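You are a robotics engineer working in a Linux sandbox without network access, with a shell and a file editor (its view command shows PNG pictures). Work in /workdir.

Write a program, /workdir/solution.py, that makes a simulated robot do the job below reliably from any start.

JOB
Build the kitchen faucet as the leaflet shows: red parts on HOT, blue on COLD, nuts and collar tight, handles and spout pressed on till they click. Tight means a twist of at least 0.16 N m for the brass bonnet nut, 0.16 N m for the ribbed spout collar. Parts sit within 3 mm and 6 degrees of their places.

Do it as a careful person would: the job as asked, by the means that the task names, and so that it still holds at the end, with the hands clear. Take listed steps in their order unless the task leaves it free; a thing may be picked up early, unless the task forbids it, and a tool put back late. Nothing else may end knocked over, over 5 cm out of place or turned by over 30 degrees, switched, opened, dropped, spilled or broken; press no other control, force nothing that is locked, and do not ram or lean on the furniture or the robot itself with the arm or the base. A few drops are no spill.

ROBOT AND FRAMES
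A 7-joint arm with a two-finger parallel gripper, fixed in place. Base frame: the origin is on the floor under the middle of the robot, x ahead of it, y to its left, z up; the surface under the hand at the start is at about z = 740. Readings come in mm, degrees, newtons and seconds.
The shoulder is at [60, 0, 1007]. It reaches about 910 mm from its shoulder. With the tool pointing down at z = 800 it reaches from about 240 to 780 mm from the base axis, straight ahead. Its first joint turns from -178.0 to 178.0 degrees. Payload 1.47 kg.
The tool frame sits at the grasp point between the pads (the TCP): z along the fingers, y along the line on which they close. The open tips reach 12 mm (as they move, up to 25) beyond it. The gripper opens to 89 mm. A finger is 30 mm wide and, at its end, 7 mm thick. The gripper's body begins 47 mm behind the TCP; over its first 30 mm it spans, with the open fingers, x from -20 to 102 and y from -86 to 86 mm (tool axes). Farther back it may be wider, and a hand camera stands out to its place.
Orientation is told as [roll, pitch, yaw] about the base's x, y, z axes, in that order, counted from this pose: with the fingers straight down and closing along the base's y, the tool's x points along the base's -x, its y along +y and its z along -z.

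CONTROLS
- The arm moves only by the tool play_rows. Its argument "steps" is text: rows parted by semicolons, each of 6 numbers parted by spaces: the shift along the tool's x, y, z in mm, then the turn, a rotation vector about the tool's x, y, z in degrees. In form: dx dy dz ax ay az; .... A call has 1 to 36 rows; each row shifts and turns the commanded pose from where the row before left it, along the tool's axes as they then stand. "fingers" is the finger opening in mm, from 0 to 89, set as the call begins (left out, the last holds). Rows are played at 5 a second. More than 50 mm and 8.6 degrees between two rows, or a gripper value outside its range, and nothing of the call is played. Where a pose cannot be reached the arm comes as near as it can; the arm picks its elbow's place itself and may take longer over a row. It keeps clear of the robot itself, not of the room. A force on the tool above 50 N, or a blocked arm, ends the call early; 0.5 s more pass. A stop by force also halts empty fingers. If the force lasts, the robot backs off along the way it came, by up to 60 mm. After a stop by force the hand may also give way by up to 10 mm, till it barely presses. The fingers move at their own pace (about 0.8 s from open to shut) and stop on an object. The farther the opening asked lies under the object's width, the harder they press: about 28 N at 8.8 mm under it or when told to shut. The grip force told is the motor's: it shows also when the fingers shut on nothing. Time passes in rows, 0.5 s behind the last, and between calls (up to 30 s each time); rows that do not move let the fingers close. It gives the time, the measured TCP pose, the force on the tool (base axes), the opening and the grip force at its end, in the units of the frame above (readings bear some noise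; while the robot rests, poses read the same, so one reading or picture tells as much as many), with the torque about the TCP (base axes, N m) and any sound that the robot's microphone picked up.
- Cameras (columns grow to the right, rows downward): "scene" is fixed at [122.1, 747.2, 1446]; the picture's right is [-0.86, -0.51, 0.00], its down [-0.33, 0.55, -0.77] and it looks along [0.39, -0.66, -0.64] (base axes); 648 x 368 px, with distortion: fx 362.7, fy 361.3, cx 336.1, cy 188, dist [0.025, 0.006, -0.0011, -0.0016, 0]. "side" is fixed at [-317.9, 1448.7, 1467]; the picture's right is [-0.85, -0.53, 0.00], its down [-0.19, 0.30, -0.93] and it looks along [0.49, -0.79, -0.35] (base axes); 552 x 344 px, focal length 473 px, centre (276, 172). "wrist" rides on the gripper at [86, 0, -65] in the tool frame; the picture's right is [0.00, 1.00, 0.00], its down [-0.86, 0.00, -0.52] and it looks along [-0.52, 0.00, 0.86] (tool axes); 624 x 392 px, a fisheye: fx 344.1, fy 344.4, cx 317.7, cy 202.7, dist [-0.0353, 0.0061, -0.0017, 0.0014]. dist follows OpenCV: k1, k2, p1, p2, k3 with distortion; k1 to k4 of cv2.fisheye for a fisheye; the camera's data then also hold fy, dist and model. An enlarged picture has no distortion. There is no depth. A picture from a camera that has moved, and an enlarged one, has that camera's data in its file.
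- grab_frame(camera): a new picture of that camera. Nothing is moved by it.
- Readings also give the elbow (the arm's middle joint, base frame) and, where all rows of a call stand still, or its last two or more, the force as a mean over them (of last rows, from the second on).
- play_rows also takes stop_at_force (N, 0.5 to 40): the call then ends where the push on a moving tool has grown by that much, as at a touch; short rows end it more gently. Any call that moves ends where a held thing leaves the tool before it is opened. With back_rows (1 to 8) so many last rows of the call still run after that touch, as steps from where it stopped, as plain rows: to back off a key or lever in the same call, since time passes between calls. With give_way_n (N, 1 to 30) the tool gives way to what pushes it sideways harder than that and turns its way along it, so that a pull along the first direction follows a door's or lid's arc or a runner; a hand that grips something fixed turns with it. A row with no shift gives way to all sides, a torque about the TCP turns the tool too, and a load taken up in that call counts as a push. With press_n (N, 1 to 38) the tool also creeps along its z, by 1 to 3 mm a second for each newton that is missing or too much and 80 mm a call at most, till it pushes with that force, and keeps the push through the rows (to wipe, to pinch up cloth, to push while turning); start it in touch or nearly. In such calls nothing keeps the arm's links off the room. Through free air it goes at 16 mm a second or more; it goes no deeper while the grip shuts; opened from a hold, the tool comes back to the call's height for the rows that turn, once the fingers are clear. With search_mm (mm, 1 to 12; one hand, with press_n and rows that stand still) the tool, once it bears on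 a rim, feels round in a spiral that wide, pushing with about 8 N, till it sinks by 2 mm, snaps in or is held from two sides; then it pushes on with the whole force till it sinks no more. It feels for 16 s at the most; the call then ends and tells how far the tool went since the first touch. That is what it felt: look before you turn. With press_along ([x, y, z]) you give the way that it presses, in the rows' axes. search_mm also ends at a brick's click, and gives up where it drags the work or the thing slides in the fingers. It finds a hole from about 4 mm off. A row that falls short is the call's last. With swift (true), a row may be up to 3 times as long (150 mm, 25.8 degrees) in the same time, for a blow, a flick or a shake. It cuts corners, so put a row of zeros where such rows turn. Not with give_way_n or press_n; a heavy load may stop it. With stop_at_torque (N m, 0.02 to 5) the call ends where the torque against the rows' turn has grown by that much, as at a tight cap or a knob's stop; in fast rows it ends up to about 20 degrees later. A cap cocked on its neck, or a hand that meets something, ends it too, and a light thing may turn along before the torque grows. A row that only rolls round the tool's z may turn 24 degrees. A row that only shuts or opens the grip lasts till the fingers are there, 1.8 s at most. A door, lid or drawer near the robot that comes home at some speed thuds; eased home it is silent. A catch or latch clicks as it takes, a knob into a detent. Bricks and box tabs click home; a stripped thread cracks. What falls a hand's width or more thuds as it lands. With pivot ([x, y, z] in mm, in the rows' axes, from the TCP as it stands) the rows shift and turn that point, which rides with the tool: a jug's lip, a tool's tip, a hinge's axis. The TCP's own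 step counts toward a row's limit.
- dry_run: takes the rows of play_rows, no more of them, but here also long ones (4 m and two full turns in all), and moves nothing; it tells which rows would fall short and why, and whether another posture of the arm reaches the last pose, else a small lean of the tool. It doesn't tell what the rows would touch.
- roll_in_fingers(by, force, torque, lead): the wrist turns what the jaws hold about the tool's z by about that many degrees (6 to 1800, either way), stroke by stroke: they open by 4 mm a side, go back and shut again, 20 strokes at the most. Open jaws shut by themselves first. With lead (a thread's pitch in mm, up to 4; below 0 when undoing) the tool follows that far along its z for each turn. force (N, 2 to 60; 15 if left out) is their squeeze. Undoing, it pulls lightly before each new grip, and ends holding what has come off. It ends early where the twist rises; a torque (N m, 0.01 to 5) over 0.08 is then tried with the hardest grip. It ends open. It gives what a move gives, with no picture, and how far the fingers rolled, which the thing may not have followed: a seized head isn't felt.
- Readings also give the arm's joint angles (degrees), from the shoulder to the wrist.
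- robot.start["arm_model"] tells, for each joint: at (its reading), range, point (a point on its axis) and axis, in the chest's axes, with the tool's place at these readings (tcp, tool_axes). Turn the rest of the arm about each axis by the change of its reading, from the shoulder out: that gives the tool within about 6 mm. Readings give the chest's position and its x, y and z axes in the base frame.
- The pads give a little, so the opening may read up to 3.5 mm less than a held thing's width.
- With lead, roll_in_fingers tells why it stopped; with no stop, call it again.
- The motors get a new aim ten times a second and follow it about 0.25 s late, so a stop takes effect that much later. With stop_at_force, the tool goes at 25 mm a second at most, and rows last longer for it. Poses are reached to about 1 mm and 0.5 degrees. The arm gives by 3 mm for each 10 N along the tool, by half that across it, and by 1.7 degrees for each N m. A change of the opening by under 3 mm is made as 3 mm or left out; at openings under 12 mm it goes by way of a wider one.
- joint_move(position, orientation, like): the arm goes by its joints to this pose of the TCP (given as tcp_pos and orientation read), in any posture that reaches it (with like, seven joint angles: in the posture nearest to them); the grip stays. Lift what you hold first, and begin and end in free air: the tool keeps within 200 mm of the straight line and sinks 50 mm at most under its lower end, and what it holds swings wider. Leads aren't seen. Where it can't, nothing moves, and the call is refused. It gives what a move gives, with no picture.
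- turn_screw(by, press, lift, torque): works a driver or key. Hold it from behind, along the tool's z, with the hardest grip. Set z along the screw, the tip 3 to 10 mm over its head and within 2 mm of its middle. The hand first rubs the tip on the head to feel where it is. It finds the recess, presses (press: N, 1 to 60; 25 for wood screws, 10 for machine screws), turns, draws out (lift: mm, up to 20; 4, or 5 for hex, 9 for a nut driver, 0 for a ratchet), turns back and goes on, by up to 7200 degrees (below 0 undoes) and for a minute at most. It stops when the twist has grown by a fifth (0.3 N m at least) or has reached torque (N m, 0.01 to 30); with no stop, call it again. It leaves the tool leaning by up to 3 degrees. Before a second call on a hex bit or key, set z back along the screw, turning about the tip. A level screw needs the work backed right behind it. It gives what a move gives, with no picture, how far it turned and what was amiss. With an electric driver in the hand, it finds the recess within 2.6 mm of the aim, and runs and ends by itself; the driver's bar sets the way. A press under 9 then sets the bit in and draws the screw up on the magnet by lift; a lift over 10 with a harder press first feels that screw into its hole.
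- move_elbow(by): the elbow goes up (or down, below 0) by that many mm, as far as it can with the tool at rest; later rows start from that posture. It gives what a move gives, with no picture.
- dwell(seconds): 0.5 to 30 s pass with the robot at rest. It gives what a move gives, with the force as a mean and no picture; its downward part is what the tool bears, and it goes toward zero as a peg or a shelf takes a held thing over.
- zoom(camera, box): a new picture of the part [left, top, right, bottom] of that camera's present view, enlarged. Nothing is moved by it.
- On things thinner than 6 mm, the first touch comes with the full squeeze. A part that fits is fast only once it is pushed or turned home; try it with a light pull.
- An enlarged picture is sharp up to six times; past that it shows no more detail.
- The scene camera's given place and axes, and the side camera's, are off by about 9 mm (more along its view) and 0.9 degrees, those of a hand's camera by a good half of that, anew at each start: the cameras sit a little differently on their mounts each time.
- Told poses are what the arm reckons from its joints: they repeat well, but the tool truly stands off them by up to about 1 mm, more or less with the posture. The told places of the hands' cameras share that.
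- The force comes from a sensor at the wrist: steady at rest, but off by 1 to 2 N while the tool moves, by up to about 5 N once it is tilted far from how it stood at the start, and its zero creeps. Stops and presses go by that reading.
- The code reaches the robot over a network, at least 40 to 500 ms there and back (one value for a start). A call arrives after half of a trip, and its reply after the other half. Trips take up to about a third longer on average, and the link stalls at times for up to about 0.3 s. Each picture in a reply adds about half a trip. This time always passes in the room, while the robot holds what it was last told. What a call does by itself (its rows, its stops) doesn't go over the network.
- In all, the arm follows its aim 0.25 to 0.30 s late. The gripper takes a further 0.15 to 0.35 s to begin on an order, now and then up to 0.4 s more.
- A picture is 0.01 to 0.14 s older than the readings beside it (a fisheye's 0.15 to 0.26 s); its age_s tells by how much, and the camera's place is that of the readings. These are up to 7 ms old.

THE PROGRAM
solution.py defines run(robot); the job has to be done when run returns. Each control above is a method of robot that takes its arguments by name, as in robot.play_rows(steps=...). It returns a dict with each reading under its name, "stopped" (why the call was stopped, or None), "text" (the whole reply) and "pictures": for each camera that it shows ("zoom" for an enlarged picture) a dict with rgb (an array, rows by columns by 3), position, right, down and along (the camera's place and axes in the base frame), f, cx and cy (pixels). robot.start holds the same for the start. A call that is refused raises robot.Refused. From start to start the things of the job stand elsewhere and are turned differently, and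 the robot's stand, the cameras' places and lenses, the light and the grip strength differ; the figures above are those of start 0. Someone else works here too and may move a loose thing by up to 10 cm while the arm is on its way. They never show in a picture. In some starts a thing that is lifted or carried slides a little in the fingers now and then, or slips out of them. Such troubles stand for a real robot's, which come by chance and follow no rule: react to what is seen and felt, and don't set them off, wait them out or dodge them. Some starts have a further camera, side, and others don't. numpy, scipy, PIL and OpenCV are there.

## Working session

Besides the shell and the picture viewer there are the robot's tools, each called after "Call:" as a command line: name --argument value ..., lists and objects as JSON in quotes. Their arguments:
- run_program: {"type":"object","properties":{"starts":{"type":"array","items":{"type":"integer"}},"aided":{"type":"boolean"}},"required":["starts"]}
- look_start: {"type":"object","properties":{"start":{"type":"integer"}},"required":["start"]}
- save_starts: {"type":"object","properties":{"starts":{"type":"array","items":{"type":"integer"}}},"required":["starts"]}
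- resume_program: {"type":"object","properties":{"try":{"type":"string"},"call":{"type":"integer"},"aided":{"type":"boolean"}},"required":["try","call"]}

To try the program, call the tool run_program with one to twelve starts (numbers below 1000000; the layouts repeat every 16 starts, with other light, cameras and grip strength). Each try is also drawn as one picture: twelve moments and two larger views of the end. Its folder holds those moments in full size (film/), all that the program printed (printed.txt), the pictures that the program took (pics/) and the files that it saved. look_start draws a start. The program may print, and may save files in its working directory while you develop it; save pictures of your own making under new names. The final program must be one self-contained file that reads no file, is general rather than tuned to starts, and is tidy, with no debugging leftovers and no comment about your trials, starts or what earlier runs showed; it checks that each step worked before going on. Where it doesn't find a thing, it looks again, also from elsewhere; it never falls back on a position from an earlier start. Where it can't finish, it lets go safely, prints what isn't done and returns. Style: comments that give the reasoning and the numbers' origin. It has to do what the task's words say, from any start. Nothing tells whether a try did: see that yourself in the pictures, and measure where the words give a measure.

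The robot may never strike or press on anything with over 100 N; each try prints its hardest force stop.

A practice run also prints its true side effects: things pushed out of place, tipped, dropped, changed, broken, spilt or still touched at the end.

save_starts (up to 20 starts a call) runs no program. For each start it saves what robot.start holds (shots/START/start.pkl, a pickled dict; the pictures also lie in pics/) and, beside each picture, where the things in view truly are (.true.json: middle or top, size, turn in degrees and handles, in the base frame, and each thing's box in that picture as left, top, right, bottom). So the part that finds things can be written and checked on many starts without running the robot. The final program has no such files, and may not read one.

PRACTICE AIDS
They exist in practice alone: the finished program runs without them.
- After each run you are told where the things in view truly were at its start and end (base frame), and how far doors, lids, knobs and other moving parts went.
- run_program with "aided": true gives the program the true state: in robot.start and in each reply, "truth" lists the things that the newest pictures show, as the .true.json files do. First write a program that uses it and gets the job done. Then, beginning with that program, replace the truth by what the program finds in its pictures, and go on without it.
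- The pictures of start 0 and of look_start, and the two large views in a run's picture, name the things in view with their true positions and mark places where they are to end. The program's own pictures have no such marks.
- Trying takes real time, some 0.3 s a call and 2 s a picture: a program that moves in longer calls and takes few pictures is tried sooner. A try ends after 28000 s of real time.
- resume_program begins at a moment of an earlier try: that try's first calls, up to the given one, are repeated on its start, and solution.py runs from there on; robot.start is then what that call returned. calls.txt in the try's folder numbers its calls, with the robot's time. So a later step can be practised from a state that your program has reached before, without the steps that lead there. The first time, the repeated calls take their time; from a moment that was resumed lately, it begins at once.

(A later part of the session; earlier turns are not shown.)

View /tmp/a.png

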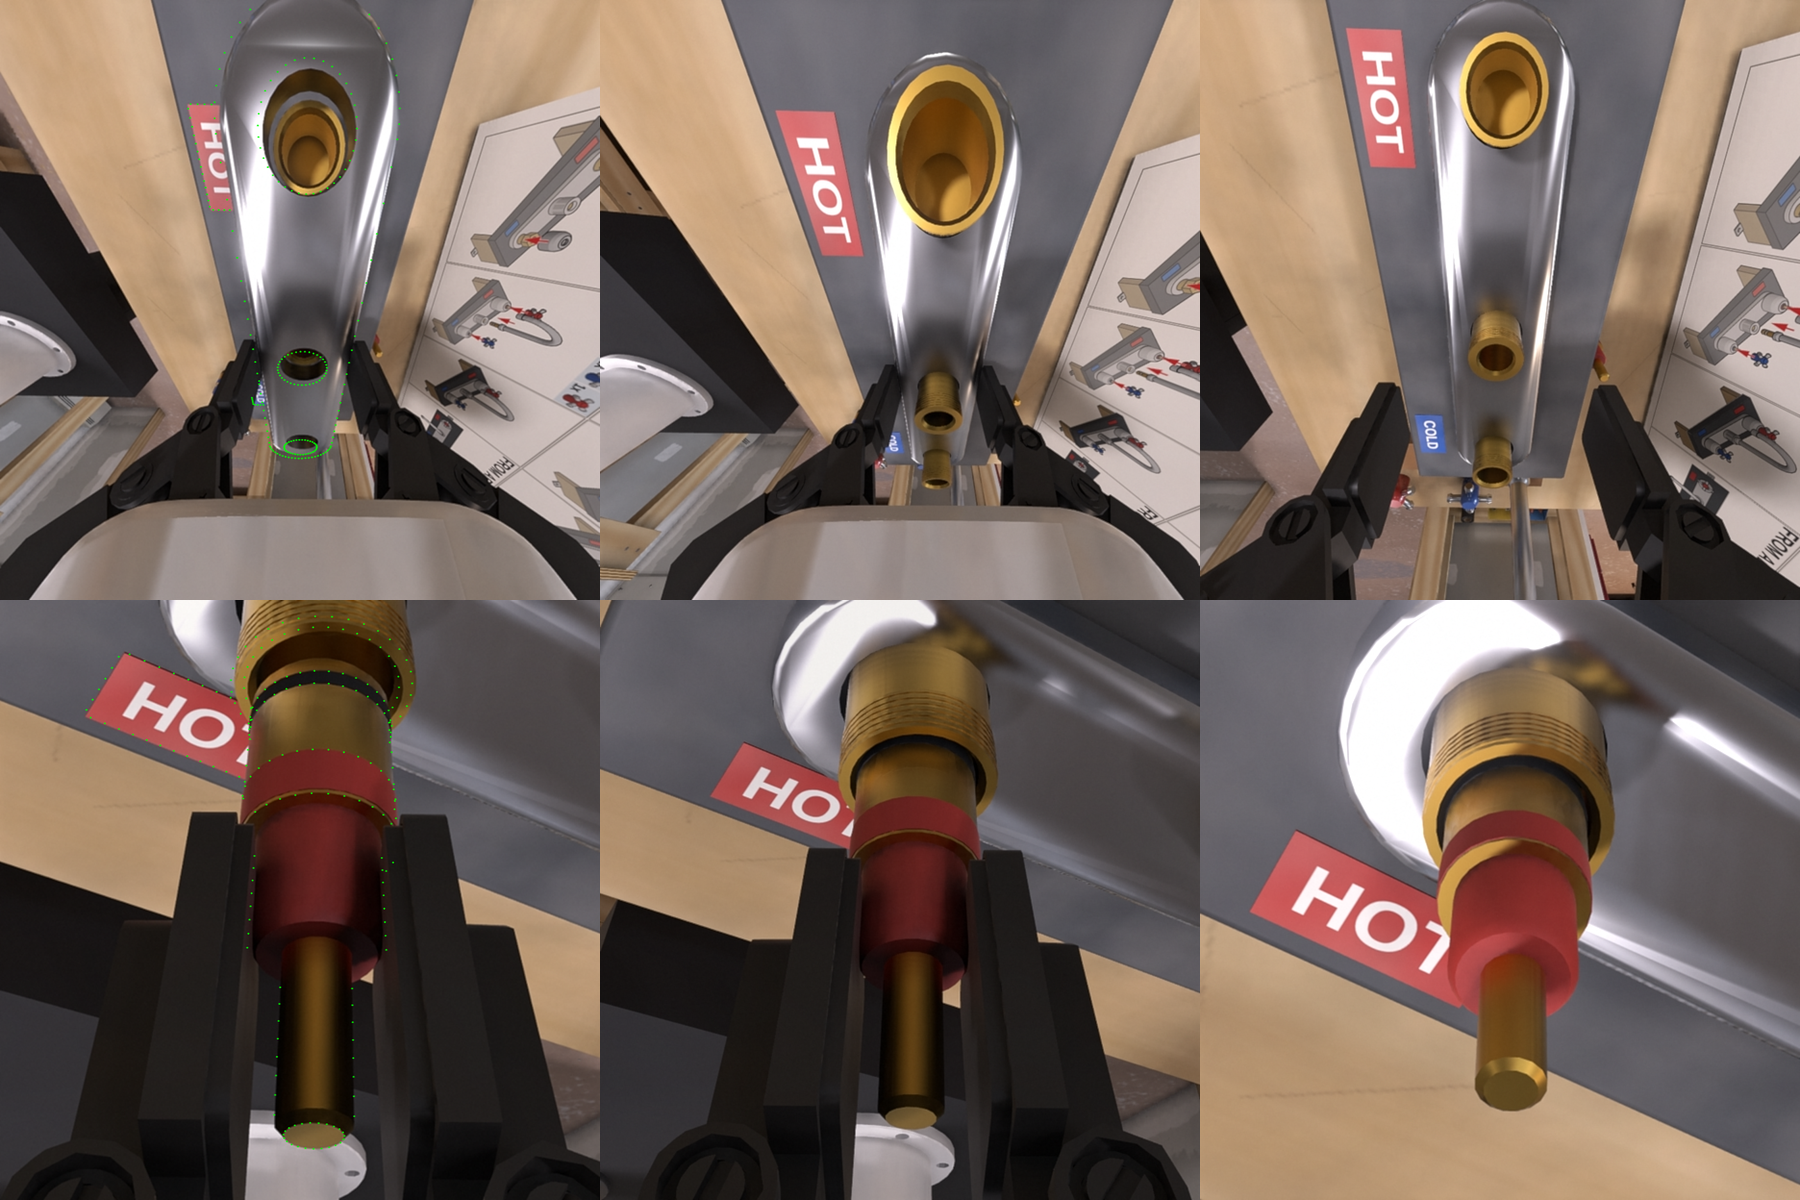

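```bash
cd /workdir; ls dev dev/src; wc -l dev/src/*.py; cat dev/build.sh dev/hooks.py dev/t2.py
```

```text
dev:
build.sh
e1.py
e2.py
e3.py
e4.py
hooks.py
lib0.py
map0.pkl
map1.pkl
map10.pkl
map11.pkl
map12.pkl
map13.pkl
map14.pkl
map15.pkl
map2.pkl
map3.pkl
map4.pkl
map5.pkl
map6.pkl
map7.pkl
map8.pkl
map9.pkl
mont.py
prog.py
src
t1.py
t2.py
truth.json
util.py
v0.py

dev/src:
10_head.py
20_solids.py
30_shapes.py
40_vision.py
45_finding.py
50_motion.py
60_bench.py
70_grips.py
80_hand.py
  106 dev/src/10_head.py
  186 dev/src/20_solids.py
  158 dev/src/30_shapes.py
  228 dev/src/40_vision.py
   86 dev/src/45_finding.py
  224 dev/src/50_motion.py
  159 dev/src/60_bench.py
   50 dev/src/70_grips.py
  124 dev/src/80_hand.py
 1321 total
#!/bin/bash
cd /workdir; cat dev/src/*.py > dev/prog.py; cat dev/prog.py "$@" > solution.py; python3 -m py_compile solution.py

# ---- dev hooks
import pickle as _pk, time as _tm
_N=[0]
_look=Arm.look
def _look2(self,*a,**k):
    v=_look(self,*a,**k); _N[0]+=1
    d={k:getattr(v,k) for k in ('told','focal','centre','fisheye','tool')}
    d.update(gap=self.gap,mount=self.mount.copy(),png=cv2.imencode('.png',v.rgb)[1])
    _pk.dump(d,open('view%03d.pkl'%_N[0],'wb')); v.number=_N[0]
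    return v
Arm.look=_look2
_call=Arm.call
VERBOSE=[False]
def _call2(self,control,**k):
    r=_call(self,control,**k)
    if VERBOSE[0] or (r['stopped'] and 'as much as was asked' not in r['stopped']): show(self,control+' '+str({a:b for a,b in k.items() if a!='steps'}))
    return r
Arm.call=_call2
def show(arm,tag=''):
    r=arm.reading
    extra=[l[:260] for l in r['text'].split('\n') if l.split(':')[0] not in ('clock','tcp_pos','orientation','ft_force','moment','finger_gap','finger_force','joint angles','elbow','chest position','chest axes',"joints allow a turn about the tool's z of",'stops so far') and 'as much as was asked' not in l]
    print(' ',tag,r['clock'],r['tcp_pos'],r['orientation'],'F',r['ft_force'],'M',r['moment'],'gap',r['finger_gap'],r['finger_force'],'STOP' if r['stopped'] else '',extra or '')
np.set_printoptions(precision=2,suppress=True,linewidth=200)
class Counting:
    def __init__(s,robot,n=0): s._r=robot; s.n=n; s.start=robot.start; s.Refused=robot.Refused
    def __getattr__(s,k):
        f=getattr(s._r,k)
        def g(**a):
            r=f(**a); s.n+=1; return r
        return g
def checkpoint(b,name):
    a=b.arm; idx=lambda t:[i for i,u in enumerate(b.things) if u is t][0]
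    d=dict(things=[{k:v for k,v in vars(t).items() if k!='shape'} for t in b.things],bench={k:v for k,v in vars(b).items() if k not in('things','arm','deck','parts')},
           arm={k:v for k,v in vars(a).items() if k not in('robot','obstacles','kinematics','reading','load')},load=a.load and (idx(a.load[0]),a.load[1]),start=_START[0],n=a.robot.n,views=_N[0])
    _pk.dump(d,open('ck_%s.pkl'%name,'wb')); print('CK',name,'call',a.robot.n,'t',a.reading['clock'])
_START=[None]
def restore(robot,path,cls):
    d=_pk.load(open(path,'rb')); r=Counting(robot,d['n']); now=r.start; r.start=_START[0]=d['start']; _N[0]=d['views']
    b=cls(r); b.arm.reading=now if 'tcp_pos' in now else r.dwell(seconds=.5)
    b.things=[]
    for t in d['things']:
        u=Thing(t['kind']); vars(u).update(t); b.things.append(u)
    b.deck=b.things[0]; b.parts=b.things[3:]; vars(b).update(d['bench']); vars(b.arm).update(d['arm'])
    b.arm.load=d['load'] and (b.things[d['load'][0]],d['load'][1])
    return b
def fresh(robot,cls):
    _START[0]=robot.start; return cls(Counting(robot))
KITL=[('plate',None),('cartridge','red'),('cartridge','blue'),('nut',None),('nut',None),('collar',None),('bell',None),('bell',None),('handle','red'),('handle','blue'),('spout',None)]
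def trace(*a): print('   ',*a)
def where(b,tag=''):
    """held thing in deck frame"""
    a=b.arm; f=inverse(b.deck.frame)@a.pose@a.load[1]
    print('  >',tag,f[:3,3],Rotation.from_matrix(f[:3,:3]).as_euler('ZYX',degrees=True),'F',np.round(b.deck.frame[:3,:3].T@a.reading['ft_force'],1),'M',np.round(b.deck.frame[:3,:3].T@a.reading['moment'],2),a.gap,'STOP' if a.reading['stopped'] else '',[l for l in a.reading['text'].split('\n') if 'sound' in l or 'heard' in l])
def run(robot):
    b=restore(robot,'/workdir/runs/014_start1/ck_survey.pkl',Hand); a=b.arm
    def go(t,y,z_entry,z_seat,yaws,force=8):
        seats=[b.deck.frame@upright(0,y,z_seat,w) for w in yaws]
        b.take(t,seats); show(a,'lifted')
        h,v=b.measure_load()
        sol=b.solids(); seat=min(seats,key=lambda s:b.seat_cost(inverse(a.load[1]),b.opening,s,sol))
        hover=shifted(seat,(z_entry-z_seat+4)*UP)
        a.travel(shifted(hover,20*UP)@inverse(a.load[1])); a.straight(hover@inverse(a.load[1]),stop_at_force=5)
        a.settle(hover@inverse(a.load[1]),a.load[1][:3,3]); where(b,'hover')
        h,v=b.measure_load(); _pk.dump((t.kind,v.tool@h,v.tool@a.load[1],v.number),open('h_%d.pkl'%v.number,'wb'))
        checkpoint(b,'hover%d'%v.number)
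        a.straight(shifted(a.pose,-(z_entry-z_seat+6)*UP),step=5,stop_at_force=force); where(b,'down'); a.call('dwell',seconds=.5); where(b,'rest')
        t.frame=a.pose@a.load[1]; a.look(carry(t.frame,t.shape.skin)+lattice((-8,8),(-8,8),(-10,0))[:,None]); a.fingers(b.opening); a.load=None; a.straight(shifted(a.pose,60*UP)); a.look(carry(t.frame,t.shape.skin)+lattice((-8,8),(-8,8),(-10,0))[:,None])
    go(b.parts[0],0,35.5,0,(90,270)); checkpoint(b,'plate')
    go(b.parts[1],101.6,33.4,0,range(0,360,30)); checkpoint(b,'c1')
```

```bash
cd /workdir; cat dev/src/10_head.py dev/src/20_solids.py dev/src/30_shapes.py
```

```text
"""Builds the kitchen faucet as its leaflet shows.

Order: deck plate, cartridges, nuts and collar, bell covers, handles, spout.
Every thing is found in the wrist camera's pictures by fitting its known edges.
Every move is checked against a model of the hand, the arm and the things found.
Units are mm, degrees, N and N m. A pose is a 4 x 4 matrix in the base frame.
"""
import functools
import itertools
import math
import re

import cv2
import numpy as np
from scipy.optimize import least_squares
from scipy.spatial.transform import Rotation

UP = np.array([0.0, 0.0, 1.0])
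FINGERS_DOWN = np.diag([1.0, -1.0, -1.0])   # tool axes with the camera on the +x side
TOLD_ZERO = np.diag([-1.0, 1.0, -1.0])      # tool axes at the told orientation [0, 0, 0]
NOMINAL_BENCH = 740.0                       # from the task; measured once the deck is found


class Trouble(Exception):
    """A step did not work out; the caller may try it again."""


class Unreachable(Trouble):
    """No safe pose or way was found; nothing has moved."""


# ---------------------------------------------------------------- geometry

def turn(axis, degrees):
    return Rotation.from_euler(axis, degrees, degrees=True).as_matrix()


def pose(place=(0, 0, 0), axes=None):
    result = np.eye(4)
    result[:3, 3] = place
    if axes is not None:
        result[:3, :3] = axes
    return result


def upright(x, y, z, yaw=0.0):
    return pose((x, y, z), turn('z', yaw))


def nudge(step):
    """The pose of a shift and a rotation vector."""
    return pose(step[:3], Rotation.from_rotvec(step[3:], degrees=True).as_matrix())


def shifted(frame, by):
    return pose(frame[:3, 3] + by, frame[:3, :3])


def inverse(frame):
    return pose(-frame[:3, :3].T @ frame[:3, 3], frame[:3, :3].T)


def carry(frame, points):
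    return np.asarray(points, float) @ frame[:3, :3].T + frame[:3, 3]


def length(vectors):
    return np.linalg.norm(vectors, axis=-1)


def unit(vectors):
    return vectors / (length(vectors)[..., None] + 1e-12)


def wrap(degrees, period=360.0):
    return (degrees + period / 2) % period - period / 2


def bearing(vector):
    return math.degrees(math.atan2(vector[1], vector[0]))


def yaw_of(frame):
    return bearing(frame[:3, 0])


def lean_of(frame):
    return math.degrees(math.acos(np.clip(frame[2, 2], -1, 1)))


def apart(a, b):
    """Distance and angle between two poses."""
    angle = Rotation.from_matrix(a[:3, :3].T @ b[:3, :3]).magnitude()
    return length(a[:3, 3] - b[:3, 3]), math.degrees(angle)


def tool_axes(heading, pitch=0.0):
    """The camera's side faces `heading`; pitch swings the fingers toward that side."""
    return turn('z', heading) @ FINGERS_DOWN @ turn('y', pitch)


def spread(reach, step):
    """Values from -reach to reach, through 0."""
    count = int(round(reach / step))
    return np.arange(-count, count + 1) * float(step)


# ---------------------------------------------------------------- solids

def block(middle, half, corner=0.0, axes=None):
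    """A box whose upright edges are rounded: box, cylinder or slot-shaped plate."""
    return pose(middle, axes), np.array(half, float), corner


def drum(radius, bottom, top, x=0.0, y=0.0):
    return block((x, y, (bottom + top) / 2), (radius, radius, (top - bottom) / 2), radius)


def rod(start, end, radius):
    start, end = np.array(start, float), np.array(end, float)
    axes = Rotation.align_vectors([unit(end - start)], [UP])[0].as_matrix()
    return block((start + end) / 2, (radius, radius, length(end - start) / 2), radius, axes)


def placed(frame, blocks):
    return [(frame @ own, half, corner) for own, half, corner in blocks]


def skin(blocks, spacing=9.0):
    """Points that cover the sides of some blocks."""
    points = []
    for frame, half, corner in blocks:
        flat = half[:2] - corner
        rim = [np.sign(d) * flat + corner * d for d in
               (turn('z', angle + 11.25)[:2, 0] for angle in np.arange(16) * 22.5)]
        rim = np.vstack([np.linspace(a, b, int(length(b - a) / spacing) + 1, endpoint=False)
                         for a, b in zip(rim, rim[1:] + rim[:1])])
        if half[:2].max() < spacing + 4:
            rim = rim[::2]
        for z in np.linspace(-half[2], half[2], int(half[2] / spacing) + 2):
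            points.append(carry(frame, np.c_[rim, np.full(len(rim), z)]))
    return np.vstack(points)


class Solids:
    """Signed distances to a set of blocks."""

    def __init__(self, blocks):
        frames = np.array([inverse(b[0]) for b in blocks], np.float32)
        self.axes, self.offset = frames[:, :3, :3], frames[:, :3, 3:]
        self.corner = np.array([b[2] for b in blocks], np.float32)[:, None]
        self.half = np.array([b[1] for b in blocks], np.float32)[:, :, None]

    def each(self, points, chosen=slice(None)):
        local = np.abs(self.axes[chosen] @ points.T.astype(np.float32) + self.offset[chosen])
        x, y, z = (local - self.half[chosen]).transpose(1, 0, 2)
        corner = self.corner[chosen]
        x, y = x + corner, y + corner
        side = np.hypot(np.maximum(x, 0), np.maximum(y, 0)) + np.minimum(np.maximum(x, y), 0) - corner
        return np.hypot(np.maximum(side, 0), np.maximum(z, 0)) + np.minimum(np.maximum(side, z), 0)

    def distance(self, points):
        # Blocks that cannot be the nearest for any point, or only from afar, are left out.
        middle = points.mean(0)
        from_middle = self.each(middle[None])[:, 0]
        chosen = from_middle <= max(from_middle.min(), length(points - middle).max() + 100)
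        return self.each(points, chosen).min(0)

    def hide(self, points, eye):
        """Which points cannot be seen from the eye, by marching along their rays."""
        way, far = unit(eye - points), length(eye - points)
        gone, hidden = np.full(len(points), 1.0), np.zeros(len(points), bool)
        for _ in range(30):
            live = np.flatnonzero(~hidden & (gone < far))
            if not len(live):
                break
            gap = self.distance(points[live] + gone[live, None] * way[live])
            hidden[live] = gap < -0.4
            gone[live] += np.maximum(gap, 1.5 + 0.05 * gone[live])
        return hidden


# ---------------------------------------------------------------- the hand

CAMERA_PLACE = np.array([86.0, 0.0, -65.0])       # in the tool frame, from the task
CAMERA_PITCH = 31.2                               # its view leans so far toward the fingers
WRIST_LENGTH = 247.0                              # from the TCP back to the wrist, by the arm's model
STRETCHED = 33.0                                  # elbow angle 10 degrees short of the longest reach


def tip_reach(gap):
    """How far the tips pass the TCP. They swing on 55 mm links: 12 mm open, 25 mm shut."""
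    return math.sqrt(55 ** 2 - (gap / 2 - 8.5) ** 2) - 30


def knuckle(gap):
    """y and z of the linkage's outer bend, measured in pictures at three openings."""
    return np.interp(gap, (0, 30, 62, 89), (48, 61, 73, 82)), np.interp(gap, (0, 30, 62, 89), (-37, -45, -56, -69))


def finger_blocks(gap):
    """What the fingers hide from the camera, in the tool frame, with a little to spare."""
    tip, (bend_y, bend_z) = tip_reach(gap), knuckle(gap)
    blocks = []
    for side in (1, -1):
        blocks += [block((0, side * (gap / 2 + 4.5), tip - 20), (15.5, 4, 20.5)),
                   block((0, side * (gap / 2 + 11), tip - 31), (13, 5, 23)),
                   rod((0, side * (gap / 2 + 13), tip - 45), (0, side * bend_y, bend_z), 12)]
    return blocks


def hand_balls(gap):
    """The hand as balls (x, y, z, radius) in the tool frame, measured in pictures of it.

    The pads are exact. The other balls are about 3 mm too large, as room for error.
    """
    tip, (bend_y, bend_z) = tip_reach(gap), knuckle(gap)
    balls = []
    for side in (1, -1):
        for x, back in itertools.product((-15, -7.5, 0, 7.5, 15), (0, 10, 20, 30, 40)):
            if back == 0 or abs(x) == 15:
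                balls += [(x, side * (gap / 2 + y), tip - back, 0) for y in (0, 7)]
        for x, back in itertools.product((-5, 5), (13, 22, 31)):
            balls.append((x, side * (gap / 2 + 9), tip - back, 5))
        balls += [(x, side * (gap / 2 + 11), tip - 45, 8) for x in (-8, 8)]
        joints = [(gap / 2 + 11, tip - 45), (bend_y, bend_z), (45, -84)]
        for a, b in zip(joints, joints[1:]):
            balls += [(0, side * y, z, 9) for y, z in np.linspace(a, b, 5)[1:]]
        balls.append((0, side * 45, -164, 14))                          # cable plug
    for z in (-58, -76, -95, -115, -135):                               # tapering body
        half = np.interp(z, (-150, -47), (37.5, 21)) - 9
        balls += [(x, y, z, 12) for x in (-half, half) for y in np.linspace(-41, 41, 6)]
        balls += [(0, y, z, 12) for y in (-41, 41)]
    balls += [(-44, y, z, 16) for y in (-8, 8) for z in (-92, -110)]    # box on the far side
    balls += [(x, 0, z, 11) for x, z in np.linspace((42, -118), (74, -94), 4)]
    balls += [(89, 0, -76, 26)]                                         # camera
    balls += [(0, 0, z, 43) for z in (-150, -175, -200, -225, -250)]    # flange and last link
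    return np.array(balls, float)


class Kinematics:
    """The arm's posture for a tool pose, with the elbow straight above the reach."""

    def __init__(self, start):
        model = start['arm_model']
        chest = pose(start['chest position'], np.array(start['chest axes']).T)
        self.points = carry(chest, model['point'])
        self.axes = unit(np.array(model['axis']) @ chest[:3, :3].T)
        self.tool = chest @ pose(model['tcp'], np.array(model['tool_axes']).T)
        self.at = np.radians(model['at'])
        self.limits = np.array(model['range'])
        self.shoulder = self.points[1]

    def forward(self, angles):
        count = len(angles)
        rotation, shift = np.tile(np.eye(3), (count, 1, 1)), np.zeros((count, 3))
        points, axes = [], []
        for joint in range(7):
            points.append(rotation @ self.points[joint] + shift)
            axes.append(rotation @ self.axes[joint])
            change = (angles[:, joint] - self.at[joint])[:, None] * self.axes[joint]
            rotation = rotation @ Rotation.from_rotvec(change).as_matrix()
            shift = points[-1] - rotation @ self.points[joint]
        return (rotation @ self.tool[:3, :3], rotation @ self.tool[:3, 3] + shift,
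                np.stack(points, 1), np.stack(axes, 1))

    def solve(self, poses):
        """Joint angles, whether they reach each pose, and the places of the joints."""
        poses = np.asarray(poses)
        out = poses[:, :3, 3] - WRIST_LENGTH * poses[:, :3, 2] - self.shoulder
        azimuth = np.arctan2(out[:, 1], out[:, 0])
        facing = np.arctan2(poses[:, 0, 1], -poses[:, 1, 1])
        angles = np.tile(np.radians([0.0, 15, 0, 100, 0, 55, 0]), (len(poses), 1))
        angles[:, 0] = azimuth
        angles[:, 6] = wrap(azimuth - facing, 2 * np.pi)
        lever = 200.0                                                     # weighs radians against mm
        for _ in range(22):
            rotation, place, points, axes = self.forward(angles)
            twist = Rotation.from_matrix(poses[:, :3, :3] @ rotation.transpose(0, 2, 1)).as_rotvec()
            error = np.c_[poses[:, :3, 3] - place, lever * twist]
            if np.abs(error).max() < 0.2:
                break
            slope = np.concatenate([np.cross(axes, place[:, None] - points), lever * axes], 2)
            slope[:, 2] = 0
            step = np.linalg.solve(slope @ slope.transpose(0, 2, 1) + 60 * np.eye(7), slope @ error[..., None])[..., 0]
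            angles += step / np.maximum(1, np.abs(step).max(1, keepdims=True) / 0.4)
            angles[:, 3] = np.maximum(angles[:, 3], math.radians(STRETCHED))
        angles = np.degrees(angles)
        within = (angles > self.limits[:, 0] + 8) & (angles < self.limits[:, 1] - 8)
        # With the wrist near the base axis, small steps would swing the whole arm round.
        return angles, (length(error) < 1) & within.all(1) & (length(out[:, :2]) > 160), points


# ---------------------------------------------------------------- the things
# All sizes were measured in enlarged pictures. A thing's origin is the middle of its foot.
# A curve is (points, tangents, radii): a sharp edge has radius 0; a round bar is given
# by its axis, because its outline depends on where it is seen from.

def ring(radius, z, x=0.0, y=0.0, start=0.0, span=360.0):
    count = int(span / 360 * (20 + 1.2 * radius))
    angle = np.radians(start + (np.arange(count) + 0.5) * span / count)
    cos, sin, zero = np.cos(angle), np.sin(angle), np.zeros(count)
    return np.c_[x + radius * cos, y + radius * sin, zero + z], np.c_[-sin, cos, zero], zero


def line(start, end, count, radius=0.0):
    start, end = np.array(start, float), np.array(end, float)
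    points = start + ((np.arange(count) + 0.5) / count)[:, None] * (end - start)
    return points, np.tile(unit(end - start), (count, 1)), np.full(count, float(radius))


def outline(corners, spacing):
    corners = np.array(corners, float)
    return [line(a, b, max(2, int(length(b - a) / spacing))) for a, b in zip(corners, np.roll(corners, -1, 0))]


def oblong(x, y, z, half_x, half_y, spacing):
    return outline([(x + i * half_x, y + j * half_y, z) for i, j in ((1, 1), (-1, 1), (-1, -1), (1, -1))], spacing)


class Shape:
    def __init__(self, curves, blocks, period=0.0, paint=None):
        """period: the turn about z after which it looks the same; 0 for a round thing.

        paint: points on its red or blue part.
        """
        self.paint = paint
        self.points, self.tangents, self.radii = (np.concatenate(c) for c in zip(*curves))
        self.blocks, self.period = blocks, period
        self.solids = Solids(blocks)
        self.skin = skin(blocks, 9.0 if np.ptp(self.points, axis=0).max() < 300 else 40.0)
        self.middle = (self.skin.min(0) + self.skin.max(0)) / 2
        self.height = self.skin[:, 2].max()

    def edges(self, eye):
        """Points and tangents of the edges that face an eye in the thing's own frame."""
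        bar = self.radii > 0
        aside = unit(np.cross(self.tangents, self.points - eye)) * self.radii[:, None]
        points = np.vstack([self.points + aside, (self.points - aside)[bar]])
        tangents = np.vstack([self.tangents, self.tangents[bar]])
        seen = ~self.solids.hide(points, eye) & (length(np.cross(tangents, unit(points - eye))) > 0.25)
        return points[seen], tangents[seen]


DECK_HEIGHT = 80.0       # its top over the bench
VALVE_SPACING = 101.6    # middle pipe to valve pipes
VALVE_TOP, MIDDLE_TOP = 33.4, 35.5
LABEL_X = -48.0
SPOUT_BEND, SPOUT_STEM = 55.0, 151.5    # radius of the gooseneck, and the height where it begins


def deck_shape():
    """Origin on the top, at the middle pipe. The labels lie toward -x."""
    curves = [ring(13.67, MIDDLE_TOP), ring(9.6, MIDDLE_TOP)]
    blocks = [block((0, 0, -10), (64, 158, 10)), drum(13.6, 0, MIDDLE_TOP), block((0, 0, -76), (12, 182, 4))]
    for y in (VALVE_SPACING, -VALVE_SPACING):
        curves += [ring(13.67, VALVE_TOP, y=y), ring(11.7, VALVE_TOP, y=y)] + oblong(LABEL_X, y, 0, 10, 22, 3)
        blocks += [drum(13.6, 0, VALVE_TOP, y=y), block((0, np.sign(y) * 147, -50), (61, 11, 30))]
    return Shape(curves, blocks, 360)


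def holder_shape():
    """Origin under the spout's hole; the strip with the two empty holes runs toward -x."""
    curves = oblong(0, 0, 33.5, 30, 25, 4) + [ring(10.5, 15.5, x=-95), ring(10.5, 15.5, x=-155), ring(3.6, 15.5, x=-49.7)]
    curves += [line((-35, y, 15.5), (-185, y, 15.5), 25) for y in (-25, 25)] + [line((-185, -25, 15.5), (-185, 25, 15.5), 10)]
    return Shape(curves, [block((0, 0, 17), (30, 25, 17)), block((-107, 0, 8), (78, 25, 8))], 360)


def leaflet_shape():
    """An A3 board that leans back toward +x on a flat foot. Origin: middle of its front edge."""
    back, top = 142.0, 265.0
    lean = turn('y', math.degrees(math.atan2(back, top)))
    face = block(np.array([back / 2, 0, top / 2]) + 5 * lean[:, 0], (5, 210, 150), axes=lean)
    foot = block((97, 0, 0), (97, 210, 4))
    return Shape(outline([(0, -210, 4), (0, 210, 4), (back, 210, top), (back, -210, top)], 8), [face, foot], 360)


def plate_shape():
    curves = [ring(14.5, 12, x=x) for x in (-VALVE_SPACING, 0, VALVE_SPACING)]
    curves += [line((-100, y, 11), (100, y, 11), 20) for y in (-27.3, 27.3)]
    curves += [ring(27.3, 11, 100, 0, -90, 180), ring(27.3, 11, -100, 0, 90, 180)]
    return Shape(curves, [block((0, 0, 5.5), (128, 28, 5.5), 28)], 180)


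def cartridge_shape():
    curves = [ring(3, 62), ring(10.15, 26.3), ring(10.15, 19), ring(10.1, 6.5), ring(10.15, 4),
              line((0, 0, 2), (0, 0, 26), 8, 10.1), line((0, 0, 27), (0, 0, 42), 8, 8), line((0, 0, 45), (0, 0, 61), 8, 4)]
    return Shape(curves, [drum(10.1, 0, 26.3), drum(8, 26.3, 43), drum(4, 43, 61.5)],
                 paint=np.vstack([ring(8.1, 35)[0], ring(6, 43.1)[0]]))


def nut_shape():
    corners = [turn('z', 60 * k) @ (19.65, 0, 15) for k in range(6)]
    slabs = [block((0, 0, 7.5), (9.8, 17, 7.5), axes=turn('z', 60 * k)) for k in range(3)]
    return Shape([ring(8.7, 15)] + outline(corners, 2.4), slabs, 60)


def collar_shape():
    return Shape([ring(19, 30), ring(10.5, 30)], [drum(19, 0, 30)])


def bell_shape():
    return Shape([ring(8.7, 36), ring(16, 36), ring(22.5, 31)],
                 [drum(24.5, 0, 24), drum(22.5, 24, 31), drum(16, 31, 36)])


def handle_shape():
    curves, blocks = [ring(9, 33), ring(12, 29)], [drum(12, 0, 29), drum(9, 29, 33)]
    for k in range(4):
        way = turn('z', 90 * k)[:, 0]
        hub = 25 * UP
        curves += [line(hub + 13 * way, hub + 22 * way, 5, 4.2), line(hub + 24.5 * way, hub + 26.5 * way, 1, 5.2)]
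        blocks += [rod(hub + 11 * way, hub + 23 * way, 4.2), rod(hub + 23 * way, hub + 29 * way, 5)]
    return Shape(curves, blocks, 90, ring(5, 33.1)[0])


def spout_shape():
    """Origin at the tip of the spigot; the gooseneck bends toward +x."""
    bend = [np.array([SPOUT_BEND * (1 - math.cos(a)), 0, SPOUT_STEM + SPOUT_BEND * math.sin(a)])
            for a in np.radians(np.arange(0, 181, 15))]
    mouth = 2 * SPOUT_BEND
    curves = [line((0, 0, 50), bend[0], 14, 9), line((mouth, 0, 130), bend[-1], 5, 10)]
    curves += [line(a, b, 4, 9) for a, b in zip(bend, bend[1:])]
    blocks = [drum(9, 0, SPOUT_STEM), drum(13.5, 33, 42), drum(9, 139, SPOUT_STEM, x=mouth),
              drum(12, 125, 139, x=mouth)] + [rod(a, b, 9) for a, b in zip(bend[::2], bend[2::2])]
    return Shape(curves, blocks, 360)


SHAPES = {'deck': deck_shape(), 'holder': holder_shape(), 'leaflet': leaflet_shape(), 'plate': plate_shape(),
          'cartridge': cartridge_shape(), 'nut': nut_shape(), 'collar': collar_shape(), 'bell': bell_shape(),
          'handle': handle_shape(), 'spout': spout_shape()}


class Thing:
    def __init__(self, kind, frame=None, colour=None):
        self.kind, self.frame, self.colour = kind, frame, colour
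        self.shape = SHAPES[kind]
        self.fitted = False

    def __str__(self):
        return f'{self.colour} {self.kind}' if self.colour else self.kind

    @property
    def middle(self):
        return carry(self.frame, self.shape.middle)

    @property
    def blocks(self):
        return placed(self.frame, self.shape.blocks)
```

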